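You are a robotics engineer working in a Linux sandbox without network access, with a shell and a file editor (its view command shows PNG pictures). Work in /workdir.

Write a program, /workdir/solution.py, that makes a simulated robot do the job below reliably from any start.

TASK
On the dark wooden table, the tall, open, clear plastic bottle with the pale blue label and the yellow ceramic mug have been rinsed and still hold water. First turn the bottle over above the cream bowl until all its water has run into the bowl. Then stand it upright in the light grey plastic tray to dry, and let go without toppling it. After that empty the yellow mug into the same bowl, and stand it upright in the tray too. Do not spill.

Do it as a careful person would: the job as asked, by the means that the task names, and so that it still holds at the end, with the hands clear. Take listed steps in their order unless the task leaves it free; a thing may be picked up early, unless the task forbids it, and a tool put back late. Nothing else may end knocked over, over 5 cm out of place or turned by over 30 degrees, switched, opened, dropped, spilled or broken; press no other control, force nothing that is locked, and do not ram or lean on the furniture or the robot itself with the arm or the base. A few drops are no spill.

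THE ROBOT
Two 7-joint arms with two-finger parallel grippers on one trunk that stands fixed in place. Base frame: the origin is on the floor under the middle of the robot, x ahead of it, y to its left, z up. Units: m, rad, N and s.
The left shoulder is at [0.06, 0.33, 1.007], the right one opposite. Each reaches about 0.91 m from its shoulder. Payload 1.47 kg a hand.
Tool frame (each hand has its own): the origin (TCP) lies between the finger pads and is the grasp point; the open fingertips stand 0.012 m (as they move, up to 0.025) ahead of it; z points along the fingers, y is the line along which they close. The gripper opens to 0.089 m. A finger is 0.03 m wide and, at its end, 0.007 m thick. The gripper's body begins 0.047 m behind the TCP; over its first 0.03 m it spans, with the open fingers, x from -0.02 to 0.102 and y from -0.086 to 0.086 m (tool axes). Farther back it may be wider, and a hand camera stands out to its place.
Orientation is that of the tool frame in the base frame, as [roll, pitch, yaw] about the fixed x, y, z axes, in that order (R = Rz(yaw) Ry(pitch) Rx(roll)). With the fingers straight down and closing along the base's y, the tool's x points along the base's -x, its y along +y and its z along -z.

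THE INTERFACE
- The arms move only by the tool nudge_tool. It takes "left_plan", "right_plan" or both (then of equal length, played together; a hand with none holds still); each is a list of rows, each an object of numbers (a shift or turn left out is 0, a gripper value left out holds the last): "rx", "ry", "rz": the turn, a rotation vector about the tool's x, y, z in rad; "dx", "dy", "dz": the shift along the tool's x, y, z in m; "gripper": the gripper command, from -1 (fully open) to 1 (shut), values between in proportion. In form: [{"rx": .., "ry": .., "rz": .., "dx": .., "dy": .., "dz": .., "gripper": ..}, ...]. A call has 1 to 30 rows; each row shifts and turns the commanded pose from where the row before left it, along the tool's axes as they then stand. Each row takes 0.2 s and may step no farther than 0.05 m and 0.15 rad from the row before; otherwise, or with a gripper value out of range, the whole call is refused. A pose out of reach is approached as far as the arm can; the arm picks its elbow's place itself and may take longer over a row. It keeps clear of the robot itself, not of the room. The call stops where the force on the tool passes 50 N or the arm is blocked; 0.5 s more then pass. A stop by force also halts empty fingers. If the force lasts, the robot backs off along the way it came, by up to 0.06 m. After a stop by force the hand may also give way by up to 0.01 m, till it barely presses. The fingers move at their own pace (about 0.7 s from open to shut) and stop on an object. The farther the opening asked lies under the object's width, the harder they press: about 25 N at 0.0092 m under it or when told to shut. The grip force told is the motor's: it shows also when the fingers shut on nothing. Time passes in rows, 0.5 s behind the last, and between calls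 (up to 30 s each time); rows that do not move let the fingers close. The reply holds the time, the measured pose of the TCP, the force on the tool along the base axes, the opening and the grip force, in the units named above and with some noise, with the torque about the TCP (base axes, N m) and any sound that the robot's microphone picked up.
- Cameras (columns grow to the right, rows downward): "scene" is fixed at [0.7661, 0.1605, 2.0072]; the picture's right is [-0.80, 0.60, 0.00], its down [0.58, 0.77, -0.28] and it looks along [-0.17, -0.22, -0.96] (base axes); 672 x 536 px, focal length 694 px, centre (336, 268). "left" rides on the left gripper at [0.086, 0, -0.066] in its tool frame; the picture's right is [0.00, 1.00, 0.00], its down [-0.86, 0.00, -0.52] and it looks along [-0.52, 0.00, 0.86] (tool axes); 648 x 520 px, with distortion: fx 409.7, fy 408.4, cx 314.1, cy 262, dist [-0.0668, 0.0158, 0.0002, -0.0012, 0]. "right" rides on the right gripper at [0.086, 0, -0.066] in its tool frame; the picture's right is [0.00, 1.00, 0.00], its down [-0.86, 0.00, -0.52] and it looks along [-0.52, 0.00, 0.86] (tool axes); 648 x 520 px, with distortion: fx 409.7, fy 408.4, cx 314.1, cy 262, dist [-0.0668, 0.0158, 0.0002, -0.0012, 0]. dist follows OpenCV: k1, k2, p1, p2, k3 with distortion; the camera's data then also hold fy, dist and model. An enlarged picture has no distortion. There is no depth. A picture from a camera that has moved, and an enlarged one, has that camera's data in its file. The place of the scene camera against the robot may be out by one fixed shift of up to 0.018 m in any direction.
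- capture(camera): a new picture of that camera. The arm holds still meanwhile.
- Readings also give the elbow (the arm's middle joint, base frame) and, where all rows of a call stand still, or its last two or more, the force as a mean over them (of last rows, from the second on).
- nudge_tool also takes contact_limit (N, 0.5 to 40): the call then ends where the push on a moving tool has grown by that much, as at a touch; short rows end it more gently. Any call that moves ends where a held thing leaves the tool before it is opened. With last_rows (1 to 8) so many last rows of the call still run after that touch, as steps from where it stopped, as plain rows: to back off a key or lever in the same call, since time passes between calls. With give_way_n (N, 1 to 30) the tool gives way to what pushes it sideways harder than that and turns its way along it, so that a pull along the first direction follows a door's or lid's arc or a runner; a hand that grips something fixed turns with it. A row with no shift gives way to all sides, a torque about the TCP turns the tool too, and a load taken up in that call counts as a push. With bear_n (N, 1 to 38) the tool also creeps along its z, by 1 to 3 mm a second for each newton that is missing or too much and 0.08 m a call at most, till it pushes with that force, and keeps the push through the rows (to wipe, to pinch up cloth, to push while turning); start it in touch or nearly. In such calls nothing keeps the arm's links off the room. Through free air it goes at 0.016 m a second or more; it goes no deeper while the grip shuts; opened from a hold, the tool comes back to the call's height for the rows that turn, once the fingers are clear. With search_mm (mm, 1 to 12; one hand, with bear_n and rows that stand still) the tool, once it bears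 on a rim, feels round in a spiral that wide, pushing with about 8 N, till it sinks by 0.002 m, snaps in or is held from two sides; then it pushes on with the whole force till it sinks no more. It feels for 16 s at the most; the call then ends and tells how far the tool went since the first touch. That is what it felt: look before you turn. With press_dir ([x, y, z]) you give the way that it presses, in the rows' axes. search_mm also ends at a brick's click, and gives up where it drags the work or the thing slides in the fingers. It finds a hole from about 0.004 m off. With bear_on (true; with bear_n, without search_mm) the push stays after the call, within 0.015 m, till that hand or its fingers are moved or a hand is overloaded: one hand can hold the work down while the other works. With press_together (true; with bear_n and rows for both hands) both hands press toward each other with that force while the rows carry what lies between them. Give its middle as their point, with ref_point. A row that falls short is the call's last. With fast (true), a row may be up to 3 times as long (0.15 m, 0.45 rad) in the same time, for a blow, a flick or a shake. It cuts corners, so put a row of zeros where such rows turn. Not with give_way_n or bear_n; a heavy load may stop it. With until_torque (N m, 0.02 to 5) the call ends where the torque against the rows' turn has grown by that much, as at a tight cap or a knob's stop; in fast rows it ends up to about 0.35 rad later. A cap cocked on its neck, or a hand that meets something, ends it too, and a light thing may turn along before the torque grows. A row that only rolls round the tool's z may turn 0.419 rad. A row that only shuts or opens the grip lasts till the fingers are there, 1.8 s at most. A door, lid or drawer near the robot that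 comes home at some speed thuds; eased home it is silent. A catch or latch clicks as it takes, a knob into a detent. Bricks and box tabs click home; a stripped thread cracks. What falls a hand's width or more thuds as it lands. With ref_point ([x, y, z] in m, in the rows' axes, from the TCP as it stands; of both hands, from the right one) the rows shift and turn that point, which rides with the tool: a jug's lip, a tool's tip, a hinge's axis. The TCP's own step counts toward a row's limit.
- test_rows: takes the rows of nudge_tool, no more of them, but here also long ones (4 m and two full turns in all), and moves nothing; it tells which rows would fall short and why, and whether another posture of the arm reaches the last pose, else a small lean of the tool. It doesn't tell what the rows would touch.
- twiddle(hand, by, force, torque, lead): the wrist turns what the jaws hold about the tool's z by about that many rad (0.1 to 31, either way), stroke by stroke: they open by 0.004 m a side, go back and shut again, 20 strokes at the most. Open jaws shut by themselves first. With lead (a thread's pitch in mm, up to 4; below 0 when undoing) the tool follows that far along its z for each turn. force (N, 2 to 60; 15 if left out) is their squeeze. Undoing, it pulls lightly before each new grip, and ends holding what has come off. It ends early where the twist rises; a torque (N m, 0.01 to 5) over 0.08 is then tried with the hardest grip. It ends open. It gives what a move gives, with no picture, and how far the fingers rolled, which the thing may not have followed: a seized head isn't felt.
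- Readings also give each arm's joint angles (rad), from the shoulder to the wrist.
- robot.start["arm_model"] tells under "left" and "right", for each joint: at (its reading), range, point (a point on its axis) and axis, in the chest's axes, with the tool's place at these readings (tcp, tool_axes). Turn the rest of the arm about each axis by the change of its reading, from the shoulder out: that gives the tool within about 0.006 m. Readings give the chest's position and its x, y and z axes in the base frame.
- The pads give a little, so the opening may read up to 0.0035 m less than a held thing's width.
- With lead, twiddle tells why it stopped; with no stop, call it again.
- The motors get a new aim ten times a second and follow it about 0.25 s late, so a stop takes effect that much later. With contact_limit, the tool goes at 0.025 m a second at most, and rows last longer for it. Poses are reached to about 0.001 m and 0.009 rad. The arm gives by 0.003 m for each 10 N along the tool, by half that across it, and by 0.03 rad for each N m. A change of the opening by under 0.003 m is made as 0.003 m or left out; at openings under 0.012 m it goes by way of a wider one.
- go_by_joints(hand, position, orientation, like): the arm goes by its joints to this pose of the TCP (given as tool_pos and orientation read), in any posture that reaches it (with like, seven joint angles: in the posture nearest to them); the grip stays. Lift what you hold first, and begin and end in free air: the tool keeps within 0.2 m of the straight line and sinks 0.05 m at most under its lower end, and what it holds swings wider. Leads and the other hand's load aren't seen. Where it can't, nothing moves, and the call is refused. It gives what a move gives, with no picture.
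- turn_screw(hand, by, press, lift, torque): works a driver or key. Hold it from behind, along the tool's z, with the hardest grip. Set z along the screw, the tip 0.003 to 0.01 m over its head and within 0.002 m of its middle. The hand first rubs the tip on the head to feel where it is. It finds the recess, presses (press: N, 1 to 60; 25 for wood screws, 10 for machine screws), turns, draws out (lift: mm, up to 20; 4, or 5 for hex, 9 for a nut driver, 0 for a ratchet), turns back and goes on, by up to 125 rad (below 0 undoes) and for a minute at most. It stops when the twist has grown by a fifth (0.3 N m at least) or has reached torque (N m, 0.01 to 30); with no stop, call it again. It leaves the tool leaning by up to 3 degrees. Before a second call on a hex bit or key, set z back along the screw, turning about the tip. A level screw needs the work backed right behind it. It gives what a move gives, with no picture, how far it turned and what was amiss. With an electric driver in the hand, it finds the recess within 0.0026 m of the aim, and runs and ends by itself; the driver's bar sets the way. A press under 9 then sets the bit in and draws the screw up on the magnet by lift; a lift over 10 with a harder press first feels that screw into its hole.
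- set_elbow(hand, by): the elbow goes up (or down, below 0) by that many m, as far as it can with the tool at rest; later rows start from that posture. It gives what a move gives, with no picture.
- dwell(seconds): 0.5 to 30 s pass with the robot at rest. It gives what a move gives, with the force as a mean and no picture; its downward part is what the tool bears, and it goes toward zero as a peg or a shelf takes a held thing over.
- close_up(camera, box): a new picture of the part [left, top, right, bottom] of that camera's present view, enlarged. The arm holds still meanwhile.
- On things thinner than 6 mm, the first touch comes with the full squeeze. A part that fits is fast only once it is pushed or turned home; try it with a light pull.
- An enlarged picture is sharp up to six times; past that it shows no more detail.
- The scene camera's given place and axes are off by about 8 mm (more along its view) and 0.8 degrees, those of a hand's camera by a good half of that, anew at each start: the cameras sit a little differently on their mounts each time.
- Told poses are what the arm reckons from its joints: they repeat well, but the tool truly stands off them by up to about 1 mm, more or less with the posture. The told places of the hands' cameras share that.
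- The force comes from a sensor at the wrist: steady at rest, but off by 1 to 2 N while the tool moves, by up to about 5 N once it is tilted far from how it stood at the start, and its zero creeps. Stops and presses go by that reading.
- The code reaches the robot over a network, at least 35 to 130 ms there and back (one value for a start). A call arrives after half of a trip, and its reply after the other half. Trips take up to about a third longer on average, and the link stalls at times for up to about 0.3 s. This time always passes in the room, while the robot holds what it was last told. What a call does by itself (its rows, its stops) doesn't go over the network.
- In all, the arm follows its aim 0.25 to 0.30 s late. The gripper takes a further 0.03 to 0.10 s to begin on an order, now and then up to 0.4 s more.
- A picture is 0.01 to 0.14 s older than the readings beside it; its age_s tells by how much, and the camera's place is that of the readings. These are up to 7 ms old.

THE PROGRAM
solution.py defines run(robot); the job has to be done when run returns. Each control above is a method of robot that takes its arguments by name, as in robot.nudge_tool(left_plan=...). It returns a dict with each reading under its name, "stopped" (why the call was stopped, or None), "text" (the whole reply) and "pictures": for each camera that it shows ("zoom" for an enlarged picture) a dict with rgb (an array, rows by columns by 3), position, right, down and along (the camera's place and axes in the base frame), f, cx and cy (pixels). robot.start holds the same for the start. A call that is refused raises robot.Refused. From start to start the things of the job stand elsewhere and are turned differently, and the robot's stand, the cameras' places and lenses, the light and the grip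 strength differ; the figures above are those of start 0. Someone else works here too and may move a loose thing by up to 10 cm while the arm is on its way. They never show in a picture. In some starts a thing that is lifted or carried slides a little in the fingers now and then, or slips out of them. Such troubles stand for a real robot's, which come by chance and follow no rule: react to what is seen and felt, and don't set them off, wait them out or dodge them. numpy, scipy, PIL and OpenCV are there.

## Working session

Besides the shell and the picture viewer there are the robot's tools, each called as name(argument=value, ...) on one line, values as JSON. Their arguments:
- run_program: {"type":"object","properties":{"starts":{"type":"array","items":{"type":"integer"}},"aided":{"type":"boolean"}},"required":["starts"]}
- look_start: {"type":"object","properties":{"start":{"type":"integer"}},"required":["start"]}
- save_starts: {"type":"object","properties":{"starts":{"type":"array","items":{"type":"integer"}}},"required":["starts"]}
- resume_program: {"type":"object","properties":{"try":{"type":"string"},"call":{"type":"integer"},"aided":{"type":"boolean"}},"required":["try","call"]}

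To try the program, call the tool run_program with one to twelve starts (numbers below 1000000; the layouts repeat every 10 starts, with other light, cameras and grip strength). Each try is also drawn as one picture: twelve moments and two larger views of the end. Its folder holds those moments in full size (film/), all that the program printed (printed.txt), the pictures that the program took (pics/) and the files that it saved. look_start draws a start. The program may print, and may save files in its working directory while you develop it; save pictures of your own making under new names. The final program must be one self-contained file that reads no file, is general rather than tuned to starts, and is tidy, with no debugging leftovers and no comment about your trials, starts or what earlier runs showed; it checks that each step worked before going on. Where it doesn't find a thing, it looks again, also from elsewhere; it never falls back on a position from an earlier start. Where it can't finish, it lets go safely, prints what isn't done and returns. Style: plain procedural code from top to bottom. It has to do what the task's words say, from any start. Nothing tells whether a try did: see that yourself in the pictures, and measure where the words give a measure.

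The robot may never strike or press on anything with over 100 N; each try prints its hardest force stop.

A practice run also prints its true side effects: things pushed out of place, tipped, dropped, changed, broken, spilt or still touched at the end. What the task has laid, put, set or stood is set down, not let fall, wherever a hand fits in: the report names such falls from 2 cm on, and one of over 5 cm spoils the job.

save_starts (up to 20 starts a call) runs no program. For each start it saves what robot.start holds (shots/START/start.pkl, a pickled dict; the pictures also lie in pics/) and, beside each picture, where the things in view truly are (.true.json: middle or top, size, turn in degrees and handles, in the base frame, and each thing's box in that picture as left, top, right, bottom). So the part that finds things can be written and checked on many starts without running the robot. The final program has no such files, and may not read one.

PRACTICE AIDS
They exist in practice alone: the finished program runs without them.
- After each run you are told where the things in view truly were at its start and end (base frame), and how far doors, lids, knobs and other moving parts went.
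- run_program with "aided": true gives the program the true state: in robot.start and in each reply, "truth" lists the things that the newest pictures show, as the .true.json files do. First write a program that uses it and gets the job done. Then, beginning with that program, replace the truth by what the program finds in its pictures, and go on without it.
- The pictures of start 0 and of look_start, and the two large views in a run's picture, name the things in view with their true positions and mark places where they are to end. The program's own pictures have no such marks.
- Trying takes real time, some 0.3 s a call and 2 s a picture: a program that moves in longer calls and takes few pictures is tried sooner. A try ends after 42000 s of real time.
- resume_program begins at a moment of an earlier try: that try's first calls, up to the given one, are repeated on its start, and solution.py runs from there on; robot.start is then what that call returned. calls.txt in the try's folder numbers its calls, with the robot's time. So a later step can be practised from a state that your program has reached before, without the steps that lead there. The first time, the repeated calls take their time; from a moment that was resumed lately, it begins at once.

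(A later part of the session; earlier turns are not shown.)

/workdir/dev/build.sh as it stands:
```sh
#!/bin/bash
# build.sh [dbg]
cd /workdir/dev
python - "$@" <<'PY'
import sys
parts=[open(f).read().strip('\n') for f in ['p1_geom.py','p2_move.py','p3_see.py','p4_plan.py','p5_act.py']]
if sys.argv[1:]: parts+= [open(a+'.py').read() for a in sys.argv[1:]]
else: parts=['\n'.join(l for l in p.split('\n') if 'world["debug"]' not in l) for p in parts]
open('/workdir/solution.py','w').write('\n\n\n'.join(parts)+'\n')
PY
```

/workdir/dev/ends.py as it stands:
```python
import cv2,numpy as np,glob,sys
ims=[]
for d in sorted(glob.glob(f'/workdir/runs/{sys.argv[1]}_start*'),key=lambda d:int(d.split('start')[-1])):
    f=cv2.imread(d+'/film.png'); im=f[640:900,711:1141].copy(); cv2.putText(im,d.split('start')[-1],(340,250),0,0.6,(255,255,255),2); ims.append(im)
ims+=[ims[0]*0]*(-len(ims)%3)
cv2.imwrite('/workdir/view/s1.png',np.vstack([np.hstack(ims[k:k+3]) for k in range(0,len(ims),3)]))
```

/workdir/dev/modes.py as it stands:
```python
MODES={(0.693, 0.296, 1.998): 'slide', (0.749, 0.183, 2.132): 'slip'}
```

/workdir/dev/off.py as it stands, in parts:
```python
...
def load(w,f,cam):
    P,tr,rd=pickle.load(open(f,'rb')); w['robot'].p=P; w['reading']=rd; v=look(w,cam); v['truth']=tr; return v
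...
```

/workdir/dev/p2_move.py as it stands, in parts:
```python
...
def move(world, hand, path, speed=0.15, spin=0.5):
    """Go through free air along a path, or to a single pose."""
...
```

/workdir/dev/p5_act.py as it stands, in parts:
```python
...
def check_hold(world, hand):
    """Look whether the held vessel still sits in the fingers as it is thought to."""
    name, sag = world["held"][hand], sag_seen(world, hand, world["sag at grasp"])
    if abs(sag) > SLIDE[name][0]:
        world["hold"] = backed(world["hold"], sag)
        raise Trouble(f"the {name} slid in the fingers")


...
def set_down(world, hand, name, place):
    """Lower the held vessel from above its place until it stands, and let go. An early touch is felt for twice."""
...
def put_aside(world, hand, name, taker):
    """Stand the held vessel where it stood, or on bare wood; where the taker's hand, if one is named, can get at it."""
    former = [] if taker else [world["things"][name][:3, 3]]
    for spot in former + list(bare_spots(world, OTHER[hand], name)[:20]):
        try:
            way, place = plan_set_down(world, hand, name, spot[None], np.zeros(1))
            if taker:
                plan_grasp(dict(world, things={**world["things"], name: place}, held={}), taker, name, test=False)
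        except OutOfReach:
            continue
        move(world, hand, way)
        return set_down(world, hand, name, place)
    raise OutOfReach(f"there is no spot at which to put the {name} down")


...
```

```bash
cd /workdir/dev; ./build.sh; grep -v "sight\|^      q" ../runs/023_start5/log.txt | sed -E 's/ q\[[^]]*\]//' | cut -c1-170 | grep -n "" | sed -n 20,110p
```

```text
20:  == tray [0.553 0.135 0.95 ] yaw 82 err [-0.048 -0.271] call 23 11.8s
21:  == bottle [0.797 0.197 0.95 ] yaw 0 err [ 1.284 -0.067] call 25 0.1s
22:  ## grasp ['left', 'bottle'] n22 tot 1.1 room 0.018 arm 0.058 spare 0.85 step 0.15 {}  0.5s
23: 27 t46 l 13 [0.642 0.108 1.311] F[-0.5, -0.2, 0.3] op 0.0889 0.1  
24: 29 t48 l 8 [0.684 0.132 1.159] F[-0.7, -0.1, 0.7] op 0.0889 0.2  
25: 31 t50 l 6 [0.712 0.148 1.06 ] F[-0.4, 0.1, 0.6] op 0.0889 0.0  
26: 33 t52 l 4 [0.745 0.168 1.056] F[-0.7, -0.2, 0.4] op 0.0889 0.1  
27: 35 t54 l 7 [0.796 0.198 1.05 ] F[-0.5, -0.4, 0.0] op 0.0889 0.0  
28: 36 t56 l 3 [0.796 0.197 1.05 ] F[-0.8, 0.0, 0.4] op 0.0581 27.4  
29:  ~hold bottle_sag None
30:  ** grasp done, call 37
31: 38 t58 l 7 [0.797 0.196 1.075] F[-0.5, -0.2, -0.7] op 0.0581 27.1   inhand [ 0.601  0.491 -0.028] tilt 0 vs 0
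32:  ~hold bottle_sag None
33: 40 t62 l 18 [0.797 0.197 1.17 ] F[-0.5, -0.1, -0.6] op 0.0581 28.1   inhand [ 0.153 -0.16   0.509] tilt 0 vs 0
34:  ** lift_vessel done, call 40
35: 41 t65 l 12 [0.797 0.197 1.05 ] F[-0.6, 0.1, -0.6] op 0.0581 27.9   inhand [ 0.011 -0.05   0.111] tilt 0 vs 0
36: 42 t67 l 3 [0.797 0.197 1.05 ] F[-0.5, -0.1, 0.4] op 0.0889 0.0   inhand [0.106 0.036 0.051] tilt 0 vs 0
37: 43 t69 l 8 [0.796 0.197 1.096] F[-0.6, 0.1, 0.3] op 0.0889 0.0   inhand [-45.497   0.194   5.29 ] tilt 0 vs 0
38: 44 t71 l 4 [0.796 0.197 1.095] F[-0.7, -0.4, 0.4] op 0.0581 27.7   inhand [-44.765   0.375   5.563] tilt 0 vs 0
39:  !! FAULT bottle regripped higher by 0.045
40: 45 t73 l 9 [0.797 0.196 1.17 ] F[-0.5, 0.0, -0.8] op 0.0581 27.6   inhand [-44.547  -0.099   4.758] tilt 0 vs 0
41:  == bowl [ 0.779 -0.243  0.95 ] yaw 0 err [7.004 0.588] call 47 0.1s
42:  !! plan_pour ['left', 'bottle'] the left arm has no clear way
43:  !! pour ['left', 'bottle'] the left arm has no clear way
44: 48 t77 l 3 [0.797 0.196 1.17 ] F[-0.7, -0.1, -0.9] op 0.0581 27.4   inhand [-44.388  -0.228   5.417] tilt 0 vs 0
45:  ## set ['left', 'bottle'] n18 tot 1.0 room 0.030 arm 0.091 spare 0.86 step 0.11 {'yaw': np.float64(15.0)}  0.5s
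46:      foot [119 119 119 119 119 119 119 119 119 119 119 120 120 120]
47:  ## grasp ['right', 'bottle'] n34 tot 0.9 room 0.030 arm 0.101 spare 0.73 step 0.16 {}  0.5s
48: 51 t81 l 13 [ 0.6   -0.059  1.171] F[-0.1, -0.4, -0.4] op 0.0581 27.5   inhand [-44.608  -0.276   5.157] tilt 0 vs 0
49: 52 t84 l 8 [ 0.6   -0.059  1.095] F[-0.8, -0.1, 6.3] op 0.0581 27.2   inhand [-44.694  -0.188   5.296] tilt 0 vs 0
50: 53 t85 l 20 [ 0.601 -0.059  1.095] F[-0.7, -0.1, 0.8] op 0.0581 27.0 stopped in row 4 (left hand): the force on the tool changed by as much as was asked; the commanded p
51: 55 t88 l 4 [ 0.599 -0.06   1.103] F[-0.5, -0.2, -1.1] op 0.0581 27.6   inhand [-44.51    0.008   5.128] tilt 0 vs 0
52: 56 t90 l 20 [ 0.6   -0.06   1.095] F[-0.7, -0.5, 1.1] op 0.0581 27.6 stopped in row 8 (left hand): the force on the tool changed by as much as was asked; the commanded p
53:  !! set_down ['left', 'bottle'] the bottle met something above its place
54:  !! put_aside ['left', 'bottle', 'right'] the bottle met something above its place
55: 58 t96 l 23 [ 0.6   -0.06   1.215] F[-0.4, -0.2, -0.9] op 0.0581 27.5   inhand [-0.011  0.012  0.898] tilt 0 vs 0
56:  ## set ['left', 'bottle'] n16 tot 1.0 room 0.030 arm 0.129 spare 0.94 step 0.09 {'yaw': np.float64(7.0)}  0.5s
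57:      foot [120 120 120 120 120 120 120 120 120 120 120 119 119 119]
58:  ## grasp ['right', 'bottle'] n28 tot 0.9 room 0.030 arm 0.099 spare 0.76 step 0.17 {}  0.5s
59: 61 t99 l 4 [ 0.599 -0.09   1.214] F[-0.6, 0.2, -0.5] op 0.0581 27.7   inhand [0.566 0.585 0.616] tilt 0 vs 0
60: 62 t101 l 7 [ 0.6   -0.09   1.135] F[-0.6, -0.2, -0.8] op 0.0581 27.6   inhand [0.085 0.417 0.826] tilt 0 vs 0
61: 63 t106 l 20 [ 0.601 -0.09   1.105] F[-0.4, -0.2, -0.5] op 0.0581 27.3   inhand [-0.16   0.362  0.389] tilt 0 vs 0
62: 64 t108 l 20 [ 0.602 -0.09   1.095] F[-0.5, -0.6, 0.7] op 0.0581 27.9 stopped in row 11 (left hand): the force on the tool changed by as much as was asked; the commanded
63: 66 t111 l 3 [ 0.602 -0.09   1.095] F[-0.4, -0.3, 0.6] op 0.0889 0.0  
64: 68 t114 l 10 [ 0.503 -0.103  1.105] F[-0.3, -0.1, 0.5] op 0.0889 0.1  
65: 69 t116 l 9 [ 0.502 -0.102  1.31 ] F[-0.5, 0.0, 0.2] op 0.0889 0.0  
66:  ## home ['left'] n3 tot 0.5 room 0.030 arm 0.159 spare 0.95 step 0.05 {}  0.3s
67: 71 t120 l 14 [0.417 0.329 1.36 ] F[-0.4, 0.1, 0.2] op 0.0889 0.1  
68:  ** set_down done, call 71
69:  ** put_aside done, call 71
70:  == bottle [ 0.6  -0.09  0.95] yaw -22 err [-2.  0.] call 73 0.1s
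71:  ## grasp ['right', 'bottle'] n28 tot 0.9 room 0.030 arm 0.099 spare 0.76 step 0.17 {}  0.5s
72: 75 t125 r 12 [ 0.508 -0.052  1.31 ] F[0.2, 0.2, -0.5] op 0.0889 0.0  
73: 77 t127 r 7 [ 0.507 -0.052  1.16 ] F[0.4, 0.0, -0.1] op 0.0889 0.0  
74: 79 t129 r 6 [ 0.508 -0.052  1.06 ] F[0.5, 0.1, -0.4] op 0.0889 0.1  
75: 81 t131 r 4 [ 0.551 -0.068  1.057] F[0.4, 0.1, -0.3] op 0.0889 0.1  
76: 83 t133 r 7 [ 0.606 -0.09   1.05 ] F[0.4, 0.1, -0.4] op 0.0889 0.0  
77: 84 t134 r 3 [ 0.605 -0.09   1.05 ] F[0.4, 0.2, -0.5] op 0.0576 27.4  
78:  ~hold bottle_sag None
79:  ** grasp done, call 85
80: 86 t137 r 7 [ 0.605 -0.09   1.075] F[0.5, 0.1, -1.5] op 0.0576 27.5   inhand [ 0.199  0.779 -3.052] tilt 0 vs 0
81:  ~hold bottle_sag None
82: 88 t141 r 18 [ 0.605 -0.09   1.17 ] F[0.3, 0.2, -1.4] op 0.0576 27.0   inhand [ 0.591  0.149 -3.135] tilt 0 vs 0
83:  ** lift_vessel done, call 88
84:  == bowl [ 0.776 -0.246  0.95 ] yaw 0 err [ 3.543 -1.614] call 91 0.3s
85:  ## pour ['right', 'bottle'] n30 tot 4.4 room 0.030 arm 0.073 spare 0.91 step 0.22 {'yaw': np.float64(-30.0), 'side': np.float64(-45.0)} [98 58 28 13  6  2  0  0  0  0  
86:      foot [120 120 120 120 120 120 120 120 120 120 120 120 120 112 108 105 102  98  93  86  80  83]
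87: 93 t146 r 5 [ 0.669 -0.108  1.17 ] F[0.1, 0.3, -1.5] op 0.0576 27.6   inhand [-0.289  0.036 -2.855] tilt 0 vs 0
88:  ~hold bottle_sag None
89: 96 t148 r 5 [ 0.745 -0.129  1.169] F[0.3, 0.0, -1.4] op 0.0576 27.0   inhand [-0.413  0.513 -3.052] tilt 0 vs 0
90:  ~hold bottle_sag None
91: 99 t152 r 14 [ 0.739 -0.111  1.081] F[0.3, -0.1, -0.9] op 0.0576 27.5   inhand [ 0.802  0.205 -2.874] tilt 64 vs 64
92:  ~hold bottle_sag None
93:102 t157 r 20 [ 0.739 -0.111  1.053] F[0.3, 0.0, -1.4] op 0.0576 27.6   inhand [ 0.573 -0.68  -2.949] tilt 92 vs 92
94:103 t161 r 19 [ 0.745 -0.131  1.091] F[0.4, 0.1, -0.8] op 0.0576 27.0   inhand [ 0.551 -0.1   -2.735] tilt 119 vs 119
95:104 t164 r 13 [ 0.76  -0.188  1.135] F[0.1, 0.4, -0.8] op 0.0576 27.1   inhand [ 0.553 -0.273 -3.214] tilt 155 vs 155
96:105 t168 r 15 [ 0.76  -0.189  1.134] F[0.3, 0.1, -0.9] op 0.0576 26.8   inhand [-0.087 -0.931 -3.721] tilt 155 vs 155
97:106 t175 r 30 [ 0.744 -0.129  1.17 ] F[0.3, 0.1, -0.9] op 0.0576 26.9   inhand [-0.249 -0.001 -2.592] tilt 0 vs 0
98:  ** pour done, call 106
99:  ## set ['right', 'bottle'] n102 tot -19.8 room 0.012 arm 0.090 spare 0.83 step 0.11 {'yaw': np.float64(0.0)}  1.5s
100:      foot [120 120 120 121 121 121 122 122 122 123 123 123 123 123]
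101:109 t179 r 8 [0.667 0.012 1.173] F[0.3, 0.4, -1.1] op 0.0576 26.8   inhand [-0.024  0.13  -3.221] tilt 0 vs 0
102:  ~hold bottle_sag None
103:112 t182 r 9 [0.575 0.182 1.174] F[0.6, 0.1, -0.9] op 0.0576 26.3   inhand [-0.438 -0.005 -2.366] tilt 0 vs 0
104:  ~hold bottle_sag None
105:  ~~ water bottle True {'bottle': np.float64(0.01900000000000001)}
106:116 t184 r 8 [0.575 0.182 1.093] F[0.2, 0.3, -0.9] op 0.0576 26.7   inhand [ 0.179  0.093 -3.232] tilt 0 vs 0
107:117 t189 r 20 [0.575 0.182 1.064] F[0.4, 0.0, -0.5] op 0.0576 26.9   inhand [ 0.04   0.093 -2.615] tilt 0 vs 0
108:118 t192 r 20 [0.574 0.182 1.054] F[0.5, 0.3, 0.1] op 0.0576 26.6 stopped in row 11 (right hand): the force on the tool changed by as much as was asked; the commanded pos
109:120 t195 r 3 [0.574 0.182 1.054] F[0.4, 0.2, -0.4] op 0.0889 0.1  
110:122 t198 r 10 [0.475 0.182 1.064] F[0.3, 0.1, -0.3] op 0.0889 0.1  
```

```bash
cd /workdir/dev; grep -v "sight\|^      q" ../runs/023_start60/log.txt | sed -E 's/ q\[[^]]*\]//; s/np.float64//g; s/stopped in row.*/STOP/' | cut -c1-150 | sed -n 21,175p | grep -v "^ *[0-9]* t[0-9]* [lr] .*op 0.08[89]"
```

```text
  == bottle [0.726 0.214 0.95 ] yaw 0 err [ 1.463 -0.283] call 25 0.1s
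  ## grasp ['left', 'bottle'] n29 tot 1.3 room 0.012 arm 0.062 spare 0.77 step 0.14 {}  0.5s
 36 t57 l 3 [0.726 0.214 1.05 ] F[-0.3, -0.2, -0.3] op 0.0571 27.7  
  ~hold bottle_sag None
  ** grasp done, call 37
 38 t59 l 7 [0.726 0.214 1.075] F[0.0, -0.2, -1.4] op 0.0571 27.0   inhand [-0.099 -0.14   0.01 ] tilt 0 vs 0
  ~hold bottle_sag None
 40 t64 l 18 [0.725 0.214 1.17 ] F[-0.2, -0.3, -1.4] op 0.0571 27.4   inhand [-0.044  0.058 -0.456] tilt 0 vs 0
  ** lift_vessel done, call 40
  == bowl [ 0.785 -0.2    0.95 ] yaw 0 err [2.831 2.966] call 42 0.1s
  ## pour ['left', 'bottle'] n2 tot 6.2 room 0.030 arm 0.075 spare 0.17 step 0.23 {'yaw': (0.0), 'side': (-90.0)} [131  93  62  41  28  18  15  10   3
      foot [120 121 123 125 127 129 131 133 135 137 138 140 140 133 130 129 130 129 126 120 114 118]
 44 t69 l 7 [0.753 0.081 1.18 ] F[-0.2, -0.1, -1.4] op 0.0571 27.3   inhand [-0.698  0.407 -0.894] tilt 1 vs 0
  ~hold bottle_sag None
 47 t71 l 8 [ 0.784 -0.08   1.19 ] F[-0.3, 0.0, -1.5] op 0.0571 27.5   inhand [-0.107  0.173 -0.069] tilt 0 vs 0
  ~hold bottle_sag None
 52 t76 l 14 [ 0.785 -0.059  1.114] F[-0.2, -0.1, -1.2] op 0.0571 27.7   inhand [ 0.256  0.394 -0.072] tilt 64 vs 64
  ~hold bottle_sag None
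 57 t82 l 20 [ 0.785 -0.061  1.08 ] F[-0.1, 0.0, -1.4] op 0.0571 27.4   inhand [-0.135  0.319 -0.488] tilt 92 vs 92
 58 t86 l 19 [ 0.784 -0.08   1.107] F[-0.2, -0.1, -1.1] op 0.0571 27.0   inhand [-0.348  0.059 -0.315] tilt 119 vs 119
 59 t90 l 13 [ 0.785 -0.142  1.133] F[0.2, 0.4, -1.0] op 0.0571 26.6   inhand [-0.071 -0.223 -0.958] tilt 155 vs 155
 60 t94 l 15 [ 0.784 -0.142  1.133] F[-0.2, 0.0, -0.9] op 0.0571 26.7   inhand [ 0.123  0.394 -0.577] tilt 155 vs 155
 61 t100 l 30 [ 0.786 -0.08   1.191] F[-0.1, 0.3, -1.6] op 0.0571 26.1   inhand [-4.602  0.506 -2.585] tilt 0 vs 0
  ** pour done, call 61
  ## set ['left', 'bottle'] n141 tot -20.1 room 0.018 arm 0.107 spare 0.41 step 0.20 {'yaw': (22.0)}  1.6s
      foot [141 139 138 136 135 133 131 130 128 127 125 123 123 123]
 64 t104 l 8 [0.69  0.038 1.183] F[-0.2, -0.2, -0.9] op 0.0571 26.4   inhand [-9.865 -0.191 -5.304] tilt 1 vs 0
  ~hold bottle_sag None
 67 t107 l 9 [0.578 0.178 1.174] F[0.0, -0.2, -1.0] op 0.0571 25.9   inhand [-16.68    0.04   -9.004] tilt 1 vs 0
  ~hold bottle_sag 18
  !! approach ['left', 'tray'] the bottle slid in the fingers
  !! stand_in_tray ['left', 'bottle'] the bottle slid in the fingers
 69 t109 l 5 [0.578 0.178 1.189] F[-0.3, -0.2, -0.8] op 0.0571 26.1   inhand [  1.294   0.301 -10.158] tilt 1 vs 0
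  ## set ['left', 'bottle'] n152 tot -20.4 room 0.018 arm 0.121 spare 0.65 step 0.11 {'yaw': (22.0)}  1.4s
      foot [120 121 121 121 121 122 122 122 123 123 123 123 123 123]
 72 t112 l 3 [0.578 0.179 1.19 ] F[-0.3, -0.3, -0.9] op 0.0571 26.5   inhand [  1.464  -0.033 -10.469] tilt 1 vs 0
  ~hold bottle_sag 0.0
 75 t114 l 3 [0.578 0.179 1.192] F[-0.2, -0.2, -1.0] op 0.0571 25.9   inhand [  0.663  -0.175 -10.443] tilt 1 vs 0
  ~hold bottle_sag 0.0
  ~~ water bottle True {'bottle': (0.016000000000000007)}
 79 t117 l 8 [0.577 0.178 1.112] F[-0.3, -0.2, -1.0] op 0.0571 26.0   inhand [  1.014   0.183 -10.949] tilt 1 vs 0
 80 t122 l 20 [0.576 0.178 1.082] F[-0.3, -0.1, -0.8] op 0.0571 25.9   inhand [  1.193   0.074 -10.164] tilt 1 vs 0
 81 t124 l 20 [0.576 0.177 1.07 ] F[-0.1, -0.2, -0.2] op 0.0571 26.2 STOP
  ## home ['left'] n3 tot 0.5 room 0.030 arm 0.158 spare 0.94 step 0.05 {}  0.3s
  ** set_down done, call 88
  ** stand_in_tray done, call 88
  == bottle [0.577 0.179 0.954] yaw -7 err [8.243 4.681] call 90 0.1s
  ~~ water bottle True {'bottle': (0.016000000000000007)}
  == mug [ 0.569 -0.17   0.95 ] yaw -90 err [-0.658 -0.063] call 92 0.1s
  ## grasp ['right', 'mug'] n7 tot 0.9 room 0.030 arm 0.107 spare 0.83 step 0.18 {}  0.5s
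103 t152 r 3 [ 0.566 -0.166  1.017] F[0.7, -1.0, -0.3] op 0.0785 28.1  
  ~hold mug_sag -4
  ** grasp done, call 104
105 t154 r 7 [ 0.565 -0.166  1.042] F[1.0, -0.7, -4.4] op 0.0785 27.7   inhand [0.732 0.187 1.515] tilt 0 vs 0
  ~hold mug_sag -4
107 t155 r 3 [ 0.565 -0.166  1.042] F[0.9, -0.6, -4.3] op 0.0785 27.9   inhand [-0.032  0.164  1.767] tilt 0 vs 0
  ** lift_vessel done, call 107
  == bowl [ 0.779 -0.205  0.95 ] yaw 0 err [-2.736 -1.658] call 109 0.1s
  ## pour ['right', 'mug'] n40 tot 3.8 room 0.018 arm 0.099 spare 0.63 step 0.23 {'yaw': (-22.0), 'side': (75.0)} [50 41 36 32 31 29 27 26 25 20 20] 2
      foot [25 25 26 27 28 29 30 31 36 42 47 48 34 38 45 55 66 74 81 87 90 97]
111 t160 r 5 [ 0.625 -0.229  1.047] F[0.9, -0.7, -4.1] op 0.0785 27.4   inhand [0.306 0.036 1.241] tilt 0 vs 0
  ~hold mug_sag -4
114 t163 r 6 [ 0.698 -0.304  1.066] F[0.8, -0.7, -4.0] op 0.0785 27.5   inhand [1.088 0.451 0.969] tilt 0 vs 0
  ~hold mug_sag -4
117 t167 r 10 [ 0.733 -0.258  1.083] F[0.7, -0.7, -4.4] op 0.0785 28.1   inhand [ 1.416 -0.143  1.242] tilt 42 vs 42
  ~hold mug_sag -5
120 t172 r 21 [ 0.74  -0.252  1.08 ] F[0.9, -0.5, -4.1] op 0.0785 27.3   inhand [0.467 0.002 1.603] tilt 72 vs 72
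121 t177 r 20 [ 0.749 -0.236  1.089] F[0.9, -0.6, -3.4] op 0.0785 27.8   inhand [1.097 0.458 1.217] tilt 99 vs 99
122 t179 r 9 [ 0.76  -0.224  1.088] F[1.2, -0.9, -4.1] op 0.0785 27.7   inhand [ 0.783 -0.254  0.98 ] tilt 120 vs 120
123 t183 r 15 [ 0.76  -0.224  1.088] F[1.4, -1.0, -4.0] op 0.0785 27.6   inhand [ 0.883 -0.314  0.9  ] tilt 120 vs 120
124 t188 r 23 [ 0.698 -0.305  1.052] F[1.1, -0.4, -3.7] op 0.0779 26.7   inhand [0.26  0.629 0.786] tilt 1 vs 0
  ** pour done, call 124
  ## set ['right', 'mug'] n29 tot 2.0 room 0.018 arm 0.106 spare 0.87 step 0.12 {'yaw': (7.0)}  1.4s
      foot [89 88 69 51 32 31 31 45 60 75 74 74 59 43]
127 t193 r 12 [ 0.598 -0.094  1.05 ] F[0.9, -0.5, -3.4] op 0.0779 27.1   inhand [0.289 1.065 0.821] tilt 0 vs 0
  ~hold mug_sag -2
130 t197 r 13 [0.482 0.159 1.06 ] F[1.0, -0.1, -3.2] op 0.0779 26.3   inhand [0.21  0.617 1.078] tilt 1 vs 0
  ~hold mug_sag -3
  ~~ water mug True {'bottle': (0.016000000000000007), 'mug': (0.026500000000000017)}
134 t199 r 3 [0.48  0.16  1.061] F[1.1, -0.3, -3.3] op 0.0779 26.7   inhand [0.049 0.352 1.16 ] tilt 0 vs 0
135 t204 r 20 [0.48  0.16  1.032] F[0.7, -0.3, -3.6] op 0.0779 26.8   inhand [-0.031  1.072  1.284] tilt 0 vs 0
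136 t207 r 20 [0.48  0.16  1.022] F[0.8, 0.2, -2.2] op 0.0779 26.1 STOP
  ## home ['right'] n3 tot 0.5 room 0.030 arm 0.151 spare 0.92 step 0.05 {}  0.3s
  ** set_down done, call 144
  ** stand_in_tray done, call 144
  == mug [0.485 0.16  0.954] yaw -35 err [-0.402 -0.791] call 148 0.1s
  ~~ water mug True {'bottle': (0.016000000000000007), 'mug': (0.026500000000000017)}
  == bottle [0.577 0.179 0.954] yaw -7 err [8.243 4.681] call 153 0.5s
  ~~ water bottle True {'bottle': (0.016000000000000007), 'mug': (0.026500000000000017)}
```

```bash
cd /workdir/dev; python ends.py 023
```

```text
(no output)
```

View /workdir/view/s1.png

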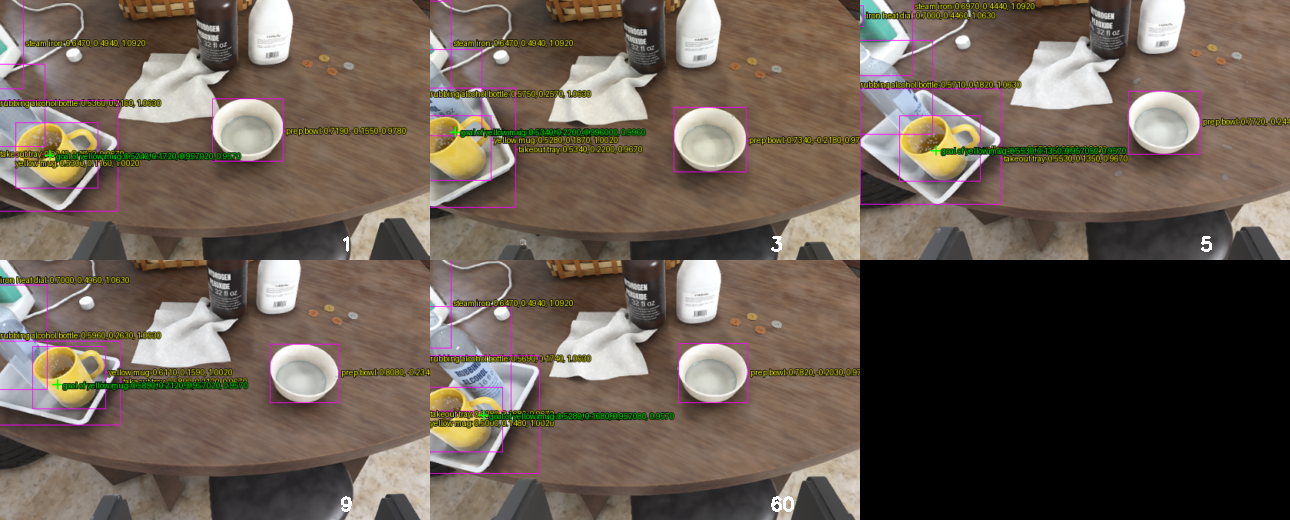

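```bash
cd /workdir/dev; python - <<'E'
s=open('p5_act.py').read()
s=s.replace("""        move(world, hand, way)
        return set_down(world, hand, name, place)""","""        move(world, hand, way)
        check_hold(world, hand)
        return set_down(world, hand, name, place)""")
open('p5_act.py','w').write(s)
E
cat mkfault.py | head -20; python mkfault.py 2:move 6:late 7:blob 5:slip 4:move 8:late; ./build.sh dbg modes fault; cat build.sh
```

```text
import sys,pickle,numpy as np
M={}
for a in sys.argv[1:]:
    i,m=a.split(':'); s=pickle.load(open(f'/workdir/shots/{i}/start.pkl','rb')); M[tuple(float(x) for x in np.round(s['pictures']['scene']['position'],3))]=m
open('modes.py','w').write('MODES='+repr(M)+'\n')
#!/bin/bash
# build.sh [dbg]
cd /workdir/dev
python - "$@" <<'PY'
import sys
parts=[open(f).read().strip('\n') for f in ['p1_geom.py','p2_move.py','p3_see.py','p4_plan.py','p5_act.py']]
if sys.argv[1:]: parts+= [open(a+'.py').read() for a in sys.argv[1:]]
else: parts=['\n'.join(l for l in p.split('\n') if 'world["debug"]' not in l) for p in parts]
open('/workdir/solution.py','w').write('\n\n\n'.join(parts)+'\n')
PY
```

run_program(starts=[2,6,5,4,8], aided=true)

```text
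start 2: the program ran to its end; ended at 279 s after 223 calls; force stops 0; side effects: none; picture: runs/024_start2/film.png
truly, at the start (base frame, m): rubbing alcohol bottle middle [0.716, 0.295, 1.059], turned -173.0 degrees; prep bowl middle [0.662, -0.064, 0.978], turned -59.0 degrees; takeout tray middle [0.52, 0.22, 0.967], turned -90.0 degrees; yellow mug middle [0.52, -0.139, 0.998], turned -90.0 degrees; iron heat dial middle [0.6, 0.546, 1.063], turned to 0.0 degrees (shut 0.0, open 270.0); steam iron middle [0.597, 0.545, 1.092], turned 22.0 degrees
truly, at the end (base frame, m): rubbing alcohol bottle middle [0.537, 0.268, 1.063], turned -164.0 degrees; prep bowl middle [0.662, -0.064, 0.978], turned -59.0 degrees; takeout tray middle [0.52, 0.22, 0.967], turned -90.0 degrees; yellow mug middle [0.53, 0.163, 1.002], turned -37.0 degrees; iron heat dial middle [0.6, 0.546, 1.063], turned to 0.0 degrees (shut 0.0, open 270.0); steam iron middle [0.597, 0.545, 1.092], turned 22.0 degrees
truly, parts that move: iron heat dial turns from 0 (shut) to 270 (open) degrees: 0 at the start, 0 to 0 on the way, 0 at the end; spray starch bottle trigger turns from 0 (shut) to 20 (open) degrees: -0 at the start, -0 to -0 on the way, -0 at the end
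Trying again: the bottle has been moved
Trying again: the bowl has been moved
Trying again: the tray has been moved
Trying again: the mug has been moved
Trying again: the bowl has been moved
Done: the bottle is emptied into the bowl.
Done: the bottle stands in the tray.
Done: the mug is emptied into the bowl.
Done: the mug stands in the tray.

start 6: the program ran to its end; ended at 317 s after 233 calls; force stops 0; side effects: none; picture: runs/024_start6/film.png
truly, at the start (base frame, m): rubbing alcohol bottle middle [0.775, 0.289, 1.059], turned 36.0 degrees; prep bowl middle [0.729, -0.111, 0.978], turned -64.0 degrees; takeout tray middle [0.529, 0.258, 0.967], turned 14.0 degrees; yellow mug middle [0.57, -0.139, 0.998], turned -90.0 degrees
truly, at the end (base frame, m): rubbing alcohol bottle middle [0.57, 0.287, 1.063], turned 43.0 degrees; prep bowl middle [0.729, -0.111, 0.978], turned -64.0 degrees; takeout tray middle [0.529, 0.258, 0.967], turned 14.0 degrees; yellow mug middle [0.507, 0.24, 1.002], turned -23.0 degrees; iron heat dial middle [0.65, 0.546, 1.063], turned to 0.0 degrees (shut 0.0, open 270.0)
truly, parts that move: iron heat dial turns from 0 (shut) to 270 (open) degrees: 0 at the start, 0 to 0 on the way, 0 at the end; spray starch bottle trigger turns from 0 (shut) to 20 (open) degrees: -0 at the start, -0 to -0 on the way, -0 at the end
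Trying again: the bottle has been moved
Trying again: the bowl has been moved
Trying again: the tray has been moved
Trying again: the fingers did not close on the mug
Trying again: the bowl has been moved
Done: the bottle is emptied into the bowl.
Done: the bottle stands in the tray.
Done: the mug is emptied into the bowl.
Done: the mug stands in the tray.

start 5: the program ran to its end; ended at 327 s after 216 calls; force stops 0; side effects: none; picture: runs/024_start5/film.png
truly, at the start (base frame, m): rubbing alcohol bottle middle [0.796, 0.197, 1.059], turned 72.0 degrees; prep bowl middle [0.772, -0.244, 0.978], turned 59.0 degrees; takeout tray middle [0.553, 0.135, 0.967], turned 82.0 degrees; yellow mug middle [0.62, -0.239, 0.998], turned -90.0 degrees
truly, at the end (base frame, m): rubbing alcohol bottle middle [0.574, 0.181, 1.063], turned 75.0 degrees; prep bowl middle [0.772, -0.244, 0.978], turned 59.0 degrees; takeout tray middle [0.553, 0.135, 0.967], turned 82.0 degrees; yellow mug middle [0.553, 0.08, 1.002], turned -37.0 degrees; iron heat dial middle [0.7, 0.446, 1.063], turned to 0.0 degrees (shut 0.0, open 270.0); steam iron middle [0.697, 0.444, 1.092], turned 22.0 degrees
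truly, parts that move: iron heat dial turns from 0 (shut) to 270 (open) degrees: 0 at the start, 0 to 0 on the way, 0 at the end; spray starch bottle trigger turns from 0 (shut) to 20 (open) degrees: -0 at the start, -0 to -0 on the way, -0 at the end
Trying again: the bottle met something above its place
Trying again: the mug did not come along with the fingers
Done: the bottle is emptied into the bowl.
Done: the bottle stands in the tray.
Done: the mug is emptied into the bowl.
Done: the mug stands in the tray.

start 4: the program ran to its end; ended at 273 s after 215 calls; force stops 0; side effects: none; picture: runs/024_start4/film.png
truly, at the start (base frame, m): rubbing alcohol bottle middle [0.78, 0.226, 1.059], turned -109.0 degrees; prep bowl middle [0.729, -0.146, 0.978], turned -148.0 degrees; takeout tray middle [0.536, 0.222, 0.967], turned 100.0 degrees; yellow mug middle [0.57, -0.189, 0.998], turned -90.0 degrees
truly, at the end (base frame, m): rubbing alcohol bottle middle [0.543, 0.276, 1.063], turned -92.0 degrees; prep bowl middle [0.729, -0.146, 0.978], turned -148.0 degrees; takeout tray middle [0.536, 0.222, 0.967], turned 100.0 degrees; yellow mug middle [0.555, 0.172, 1.002], turned -23.0 degrees; iron heat dial middle [0.65, 0.496, 1.063], turned to 0.0 degrees (shut 0.0, open 270.0); steam iron middle [0.647, 0.494, 1.092], turned 22.0 degrees
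truly, parts that move: iron heat dial turns from 0 (shut) to 270 (open) degrees: 0 at the start, 0 to 0 on the way, 0 at the end; spray starch bottle trigger turns from 0 (shut) to 20 (open) degrees: -0 at the start, -0 to -0 on the way, -0 at the end
Trying again: the bottle has been moved
Trying again: the bowl has been moved
Trying again: the tray has been moved
Trying again: the mug has been moved
Trying again: the bowl has been moved
Done: the bottle is emptied into the bowl.
Done: the bottle stands in the tray.
Done: the mug is emptied into the bowl.
Done: the mug stands in the tray.

start 8: the program ran to its end; ended at 382 s after 282 calls; force stops 0; side effects: none; picture: runs/024_start8/film.png
truly, at the start (base frame, m): rubbing alcohol bottle middle [0.678, 0.338, 1.059], turned 5.0 degrees; prep bowl middle [0.74, -0.128, 0.978], turned -92.0 degrees; takeout tray middle [0.571, 0.166, 0.967], turned -102.0 degrees; yellow mug middle [0.62, -0.189, 0.998], turned -90.0 degrees
truly, at the end (base frame, m): rubbing alcohol bottle middle [0.595, 0.212, 1.063], turned 14.0 degrees; prep bowl middle [0.74, -0.128, 0.978], turned -92.0 degrees; takeout tray middle [0.571, 0.166, 0.967], turned -102.0 degrees; yellow mug middle [0.569, 0.113, 1.002], turned -42.0 degrees; iron heat dial middle [0.7, 0.496, 1.063], turned to 0.0 degrees (shut 0.0, open 270.0)
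truly, parts that move: iron heat dial turns from 0 (shut) to 270 (open) degrees: 0 at the start, 0 to 0 on the way, 0 at the end; spray starch bottle trigger turns from 0 (shut) to 20 (open) degrees: -0 at the start, -0 to -0 on the way, -0 at the end
Trying again: the bottle has been moved
Trying again: the bowl has been moved
Trying again: the tray has been moved
Trying again: the fingers did not close on the mug
Trying again: the mug did not come along with the fingers
Trying again: the bowl has been moved
Done: the bottle is emptied into the bowl.
Done: the bottle stands in the tray.
Done: the mug is emptied into the bowl.
Done: the mug stands in the tray.
```

```bash
cd /workdir/dev; ./build.sh; f(){ grep -v "sight\|^      q" ../runs/$1/log.txt | sed -E 's/ q\[[^]]*\]//; s/np.float64//g; s/stopped in row.*/STOP/' | cut -c1-150; }; f 024_start5 | grep -B3 -A9 "FAULT bottle" ; f 024_start5 | grep -B6 "met something" | head -12; echo; f 024_start8 | grep -B16 -A3 "did not come along" | head -30; ls ../runs/024_start5/*.pkl | head -40 | xargs -n1 basename | tr '\n' ' '
```

```text
 42 t67 l 3 [0.795 0.199 1.05 ] F[-0.4, 0.1, 0.8] op 0.0889 0.1   inhand [-0.571  0.4   -0.668] tilt 0 vs 0
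 43 t69 l 8 [0.795 0.199 1.095] F[-0.6, 0.0, 0.3] op 0.0889 0.0   inhand [-44.999   0.38    4.277] tilt 0 vs 0
 44 t71 l 4 [0.795 0.198 1.095] F[-0.5, 0.1, 0.3] op 0.0576 26.8   inhand [-45.088   0.203   4.387] tilt 0 vs 0
  !! FAULT bottle regripped higher by 0.045
 45 t74 l 9 [0.795 0.199 1.171] F[-0.4, 0.3, -0.8] op 0.0576 27.3   inhand [-45.573   0.39    4.56 ] tilt 0 vs 0
  == bowl [ 0.779 -0.244  0.95 ] yaw 0 err [7.287 0.449] call 47 0.1s
  !! plan_pour ['left', 'bottle'] the left arm has no clear way
  !! pour ['left', 'bottle'] the left arm has no clear way
 48 t77 l 3 [0.795 0.2   1.171] F[-0.2, -0.1, -0.8] op 0.0576 27.0   inhand [-45.37    0.527   4.576] tilt 0 vs 0
  ## set ['left', 'bottle'] n18 tot 1.0 room 0.030 arm 0.091 spare 0.86 step 0.11 {'yaw': (15.0)}  0.5s
      foot [120 120 120 120 120 120 120 120 120 120 120 120 120 120]
  ## grasp ['right', 'bottle'] n34 tot 0.9 room 0.030 arm 0.101 spare 0.74 step 0.17 {}  0.5s
 51 t82 l 13 [ 0.6  -0.06  1.17] F[-0.2, 0.0, -0.8] op 0.0576 27.3   inhand [-45.392  -0.423   4.372] tilt 0 vs 0
 51 t82 l 13 [ 0.6  -0.06  1.17] F[-0.2, 0.0, -0.8] op 0.0576 27.3   inhand [-45.392  -0.423   4.372] tilt 0 vs 0
  ~hold bottle_sag None
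 53 t84 l 7 [ 0.6   -0.059  1.095] F[-1.1, 0.9, 6.7] op 0.0576 26.7   inhand [-44.975  -0.172   4.506] tilt 0 vs 0
 54 t85 l 20 [ 0.6   -0.059  1.095] F[-0.4, -0.2, 0.9] op 0.0576 27.0 STOP
 56 t88 l 4 [ 0.6   -0.059  1.103] F[-0.3, -0.2, -0.9] op 0.0576 27.1   inhand [-45.227  -0.323   3.999] tilt 0 vs 0
 57 t90 l 20 [ 0.6   -0.059  1.095] F[-0.2, -0.3, 0.9] op 0.0576 27.2 STOP
  !! set_down ['left', 'bottle'] the bottle met something above its place
  !! put_aside ['left', 'bottle', 'right'] the bottle met something above its place

160 t221 r 11 [ 0.459 -0.099  1.31 ] F[0.8, 0.3, 0.0] op 0.0889 0.1  
  ## home ['right'] n3 tot 0.5 room 0.030 arm 0.149 spare 0.91 step 0.06 {}  0.3s
162 t224 r 13 [ 0.421 -0.289  1.36 ] F[1.0, 0.2, -0.4] op 0.0889 0.1  
  == mug [ 0.618 -0.169  0.95 ] yaw -89 err [-2.183  0.433] call 168 0.1s
  ## grasp ['right', 'mug'] n6 tot 1.4 room 0.012 arm 0.104 spare 0.82 step 0.20 {}  0.4s
170 t231 r 15 [ 0.548 -0.098  1.309] F[0.9, 0.4, 0.2] op 0.0889 0.0  
172 t234 r 8 [ 0.547 -0.1    1.152] F[0.7, 0.3, 0.1] op 0.0889 0.1  
174 t236 r 6 [ 0.547 -0.099  1.047] F[0.4, 0.4, 0.0] op 0.0889 0.0  
176 t237 r 4 [ 0.576 -0.125  1.035] F[0.9, 0.3, -0.2] op 0.0889 0.2  
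178 t240 r 7 [ 0.616 -0.166  1.017] F[0.6, 0.4, 0.0] op 0.0889 0.0  
179 t241 r 3 [ 0.616 -0.166  1.018] F[0.8, 0.6, 0.1] op 0.0784 27.5  
  ~hold mug_sag -3
  ** grasp done, call 180
181 t243 r 7 [ 0.616 -0.166  1.042] F[0.7, 0.2, -2.9] op 0.0788 28.0   inhand [-18.659  -0.115   4.618] tilt 0 vs 0
  ~hold mug_sag 16
183 t246 r 17 [ 0.616 -0.166  1.036] F[0.5, 0.0, 0.1] op 0.0788 28.4 STOP
  !! lift_vessel ['right', 'mug'] the mug did not come along with the fingers
185 t248 r 3 [ 0.616 -0.166  1.036] F[0.7, 0.3, 0.0] op 0.0889 0.1  
187 t251 r 10 [ 0.549 -0.098  1.065] F[0.6, 0.6, 0.1] op 0.0889 0.1  
188 t254 r 11 [ 0.547 -0.098  1.311] F[0.5, 0.3, -0.1] op 0.0889 0.0  
c008_left.pkl c010_left.pkl c012_left.pkl c014_left.pkl c016_right.pkl c018_right.pkl c020_right.pkl c022_right.pkl c023_scene.pkl c024_scene.pkl c025_scene.pkl c028_scene.pkl c030_scene.pkl c032_left.pkl c034_left.pkl c037_left.pkl c039_left.pkl c046_scene.pkl c047_right.pkl c049_right.pkl c052_left.pkl c060_right.pkl c063_left.pkl c074_scene.pkl c075_scene.pkl c078_scene.pkl c080_scene.pkl c082_right.pkl c084_right.pkl c087_right.pkl c089_right.pkl c091_scene.pkl c092_left.pkl c093_scene.pkl c096_right.pkl c097_scene.pkl c099_right.pkl c100_scene.pkl c102_right.pkl c103_scene.pkl 
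```

```bash
cd /workdir/dev; grep -n "def recall" -A22 off.py; cat > t46.py <<'E'
import off,pickle,cv2,numpy as np
from off import *
ims=[]
for f in ['024_start5/c052_left','024_start5/c063_left','023_start60/c068_left']:
    try: p=pickle.load(open(f'../runs/{f}.pkl','rb'))
    except Exception as e: print(e); continue
    ims.append(p[0]['rgb'][...,::-1])
cv2.imwrite('/workdir/view/s2.png',np.hstack(ims))
E
python t46.py; ls ../runs/023_start60/*left.pkl | xargs -n1 basename | tr '\n' ' '; cat t41.py | head -50
```

```text
34:def recall(f):
35-    P,tr,rd,st=pickle.load(open(f,'rb')); w=new_world(); w.update({k:v for k,v in st.items() if v is not None}); cam=f.split('_')[-1][:-4]
36-    w['robot'].p=P; w['reading']=rd; v=look(w,cam); v['truth']=tr; return w,v
37-def caps(run): return sorted(glob.glob(f'/workdir/runs/{run}/c[0-9]*.pkl'))
38-def mapim(H,things):
39-    im=cv2.applyColorMap(np.clip(np.sqrt(H/0.35)*255,0,255).astype('u1'),cv2.COLORMAP_JET); im[H==0]=255
40-    for n,T in things.items():
41-        b=np.column_stack(cells(carried(T,body_points(n))))[:,::-1].astype('i4')
42-        cv2.polylines(im,[cv2.convexHull(b.copy())],True,(0,0,0))
43-    return im[130:460,100:560][::-1,::-1]
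44-def grid(ims,cols,name='s1'):
45-    h=max(i.shape[0] for i in ims); w=max(i.shape[1] for i in ims); ims=[cv2.copyMakeBorder(np.ascontiguousarray(i),0,h-i.shape[0],0,w-i.shape[1],0) for i in ims]
46-    ims+=[ims[0]*0]*(-len(ims)%cols); cv2.imwrite(f'/workdir/view/{name}.png',np.vstack([np.hstack(ims[k:k+cols]) for k in range(0,len(ims),cols)]))
47-def resurvey(run):
48-    F=caps(run); w=new_world(); series=[]
49-    for k,h in enumerate(HANDS):
50-        series.append([load2(w,f) for f in F[4*k:4*k+4]]); calibrate_hand_camera(w,h,series[-1])
51-    return w,series,F
52-def load2(w,f):
53-    P,tr,rd,st=pickle.load(open(f,'rb')); w['robot'].p=P; w['reading']=rd; v=look(w,f.split('_')[-1][:-4]); v['truth']=tr; v['age']=P.get('age_s'); return v
c008_left.pkl c010_left.pkl c012_left.pkl c014_left.pkl c032_left.pkl c034_left.pkl c037_left.pkl c039_left.pkl c045_left.pkl c048_left.pkl c050_left.pkl c053_left.pkl c055_left.pkl c065_left.pkl c068_left.pkl c073_left.pkl c076_left.pkl c109_left.pkl c147_left.pkl c151_left.pkl c153_left.pkl # cache own-camera pictures of held vessels, with the true offset in the hand where known
from off import *
D=[]
for run in sorted(glob.glob('/workdir/runs/0[12][0-9]_start*')):
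    for f in caps(run.split('/')[-1]):
        if 'scene' in f: continue
        P,tr,rd,st=pickle.load(open(f,'rb')); cam=f.split('_')[-1][:-4]
        if cam not in (st['held'] or {}) or st['hold'] is None: continue
        n=st['held'][cam]; w=new_world(); w.update({k:v for k,v in st.items() if v is not None}); w['robot'].p=P; w['reading']=rd
        v=look(w,cam,masked=[OTHER[cam]]); T=tool_pose(w,cam)
        nominal=np.linalg.inv(grip_pose(n,np.eye(4),0.0))
        hold=nominal@upright([0,0,0],heading((np.linalg.inv(nominal)@w['hold'])[:3,0]))
        t=[t for t in tr or [] if t['name']==KEY[n]]; off=None
        if t:
            c=carried(T@hold,np.array([[0.0195*(n=='mug'),0,PROFILE[n][-1][1]/2]]))[0]; d=(np.array(t[0]['centre'])-c)@T[:3,:3]
            off=np.linalg.lstsq(np.array([-hold[:3,2],UP]).T,d,rcond=None)[0]*1000
        elif run.split('/')[-1][:3] in('012','013'): off=np.zeros(2)
        pickle.dump({k:v[k] for k in('rgb','tint','lens','pose')},open(f'/tmp/held/{len(D)}.pkl','wb')); D.append(dict(f=f[14:],name=n,i=len(D),tool=T,hold=hold,off=off))
pickle.dump(D,open('/tmp/held.pkl','wb'))
for n in GRIP:
    a=np.array([d['off'] for d in D if d['name']==n and d['off'] is not None]); print(n,sum(d['name']==n for d in D),len(a),'slid:',sorted(np.round(a[np.abs(a).max(1)>7]).astype(int).tolist()))
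```

View /workdir/view/s2.png

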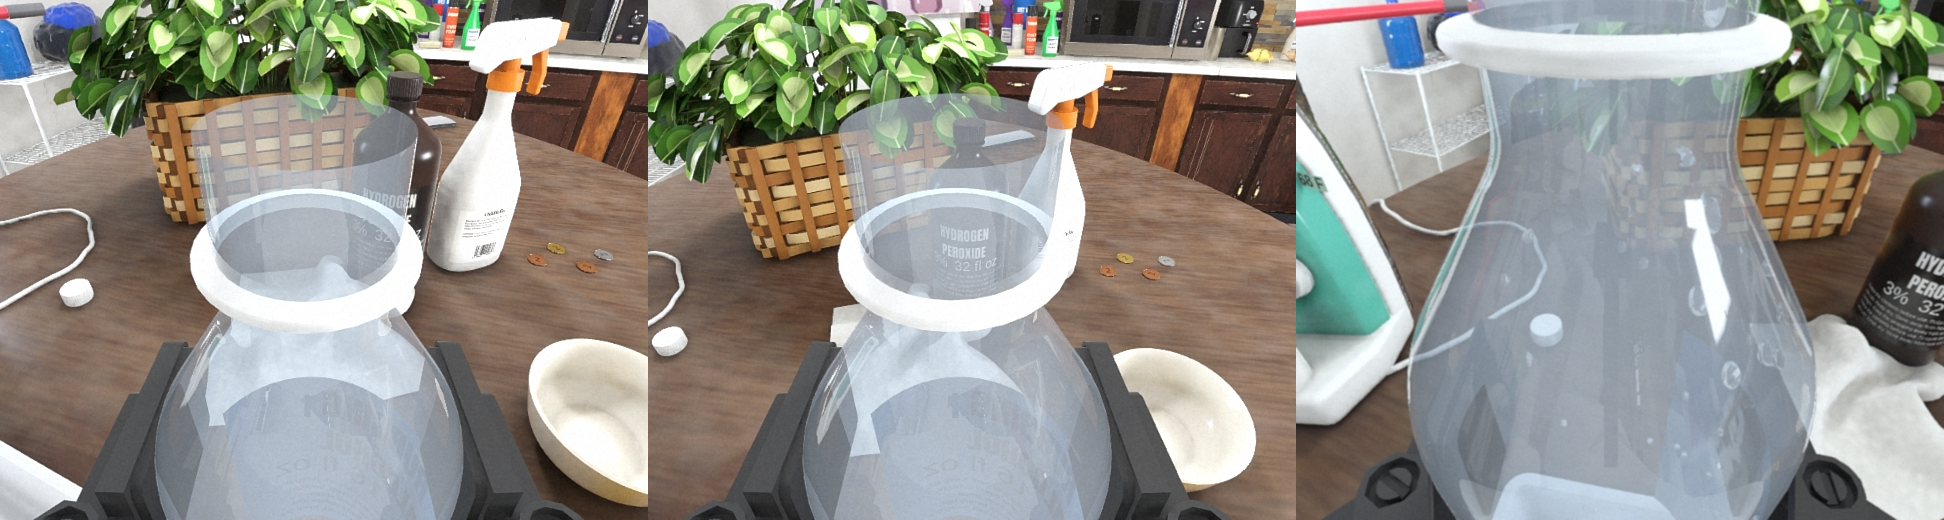

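```bash
cd /workdir/dev; python t41.py; ls t4[2-5].py; sed -n 1,40p t43.py | cut -c1-200
```

```text
bottle 363 363 slid: [[3, -15], [4, -15], [8, -3], [8, -3], [9, -6], [9, -3], [11, -6], [17, -11], [17, -10], [18, -10], [21, 0], [22, -2], [22, -2], [22, -2], [22, -2], [22, -2], [22, -2], [22, -1], [22, -1], [22, -1], [22, -1], [22, -1], [22, -1], [22, -1], [22, 0], [23, -2], [23, -2], [23, -1], [23, -1], [23, -1], [23, 0], [26, -2], [26, -2], [27, -3], [45, 1], [46, -1], [46, -1], [46, -1], [46, -1], [46, 0], [47, -2], [47, -1], [48, -1], [89, -2], [105, -2], [105, -2], [105, -2], [105, -2], [105, -2], [105, -1]]
mug 248 248 slid: [[15, 3], [15, 3], [15, 3], [15, 3], [15, 4], [16, 2], [16, 3], [16, 3], [16, 3], [16, 3], [16, 3], [16, 4], [17, 0], [17, 1], [17, 1], [17, 1], [17, 2], [18, 0], [22, 2], [24, 0], [24, 0], [29, 1], [31, 2], [32, 2], [32, 3]]
t42.py
t43.py
t44.py
t45.py
from off import *
NECK_RING=(0.015,0.2)
def bottle_slide(view,tool,hold):
    shifts=np.mgrid[-70:-9,-16:7:2].reshape(2,-1).T@[hold[:3,2],UP]*0.001
    band=carried(hold,circle(*NECK_RING,90)); band=carried(tool,band[np.argsort(band[:,2])[:N]]+shifts[:,None])
    light=np.array([sample(view["tint"].mean(2),project(view,band+side*view["pose"][:3,1])) for side in(-G,G,-H,H)])
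    scores=np.percentile(np.nan_to_num(light[2:].min(0)-light[:2].max(0)),PCT,axis=1)
    return shifts[scores.argmax()],scores.max()
D=[d for d in pickle.load(open('/tmp/held.pkl','rb')) if d['name']=='bottle' and d['off'][0]<80]
R={}; G=0.004
for d in D:
    v=pickle.load(open(f"/tmp/held/{d['i']}.pkl",'rb'))
    for H in(0.0005,0.0008):
      for N in(24,28):
        for PCT in(20,35):
            s,sc=bottle_slide(v,d['tool'],d['hold']); e=np.linalg.lstsq(np.array([-d['hold'][:3,2],UP]).T,s,rcond=None)[0]*1000-d['off']
            R.setdefault((H,N,PCT),[]).append((d['off'][0],sc,*e))
np.set_printoptions(precision=3)
for k,a in R.items():
    a=np.array(a); p=a[:,0]>15
    print(k,'slid',np.percentile(a[p,1],[0,10,50]),'other',np.percentile(a[~p,1],[90,99,100]),'err',np.abs(a[p,2]).max().round())
a=np.array(R[0.0008,28,35])
for d,r in zip(D,a):
    if r[0]<15 and r[1]>0.09: print(d['f'],r.round(2))
```

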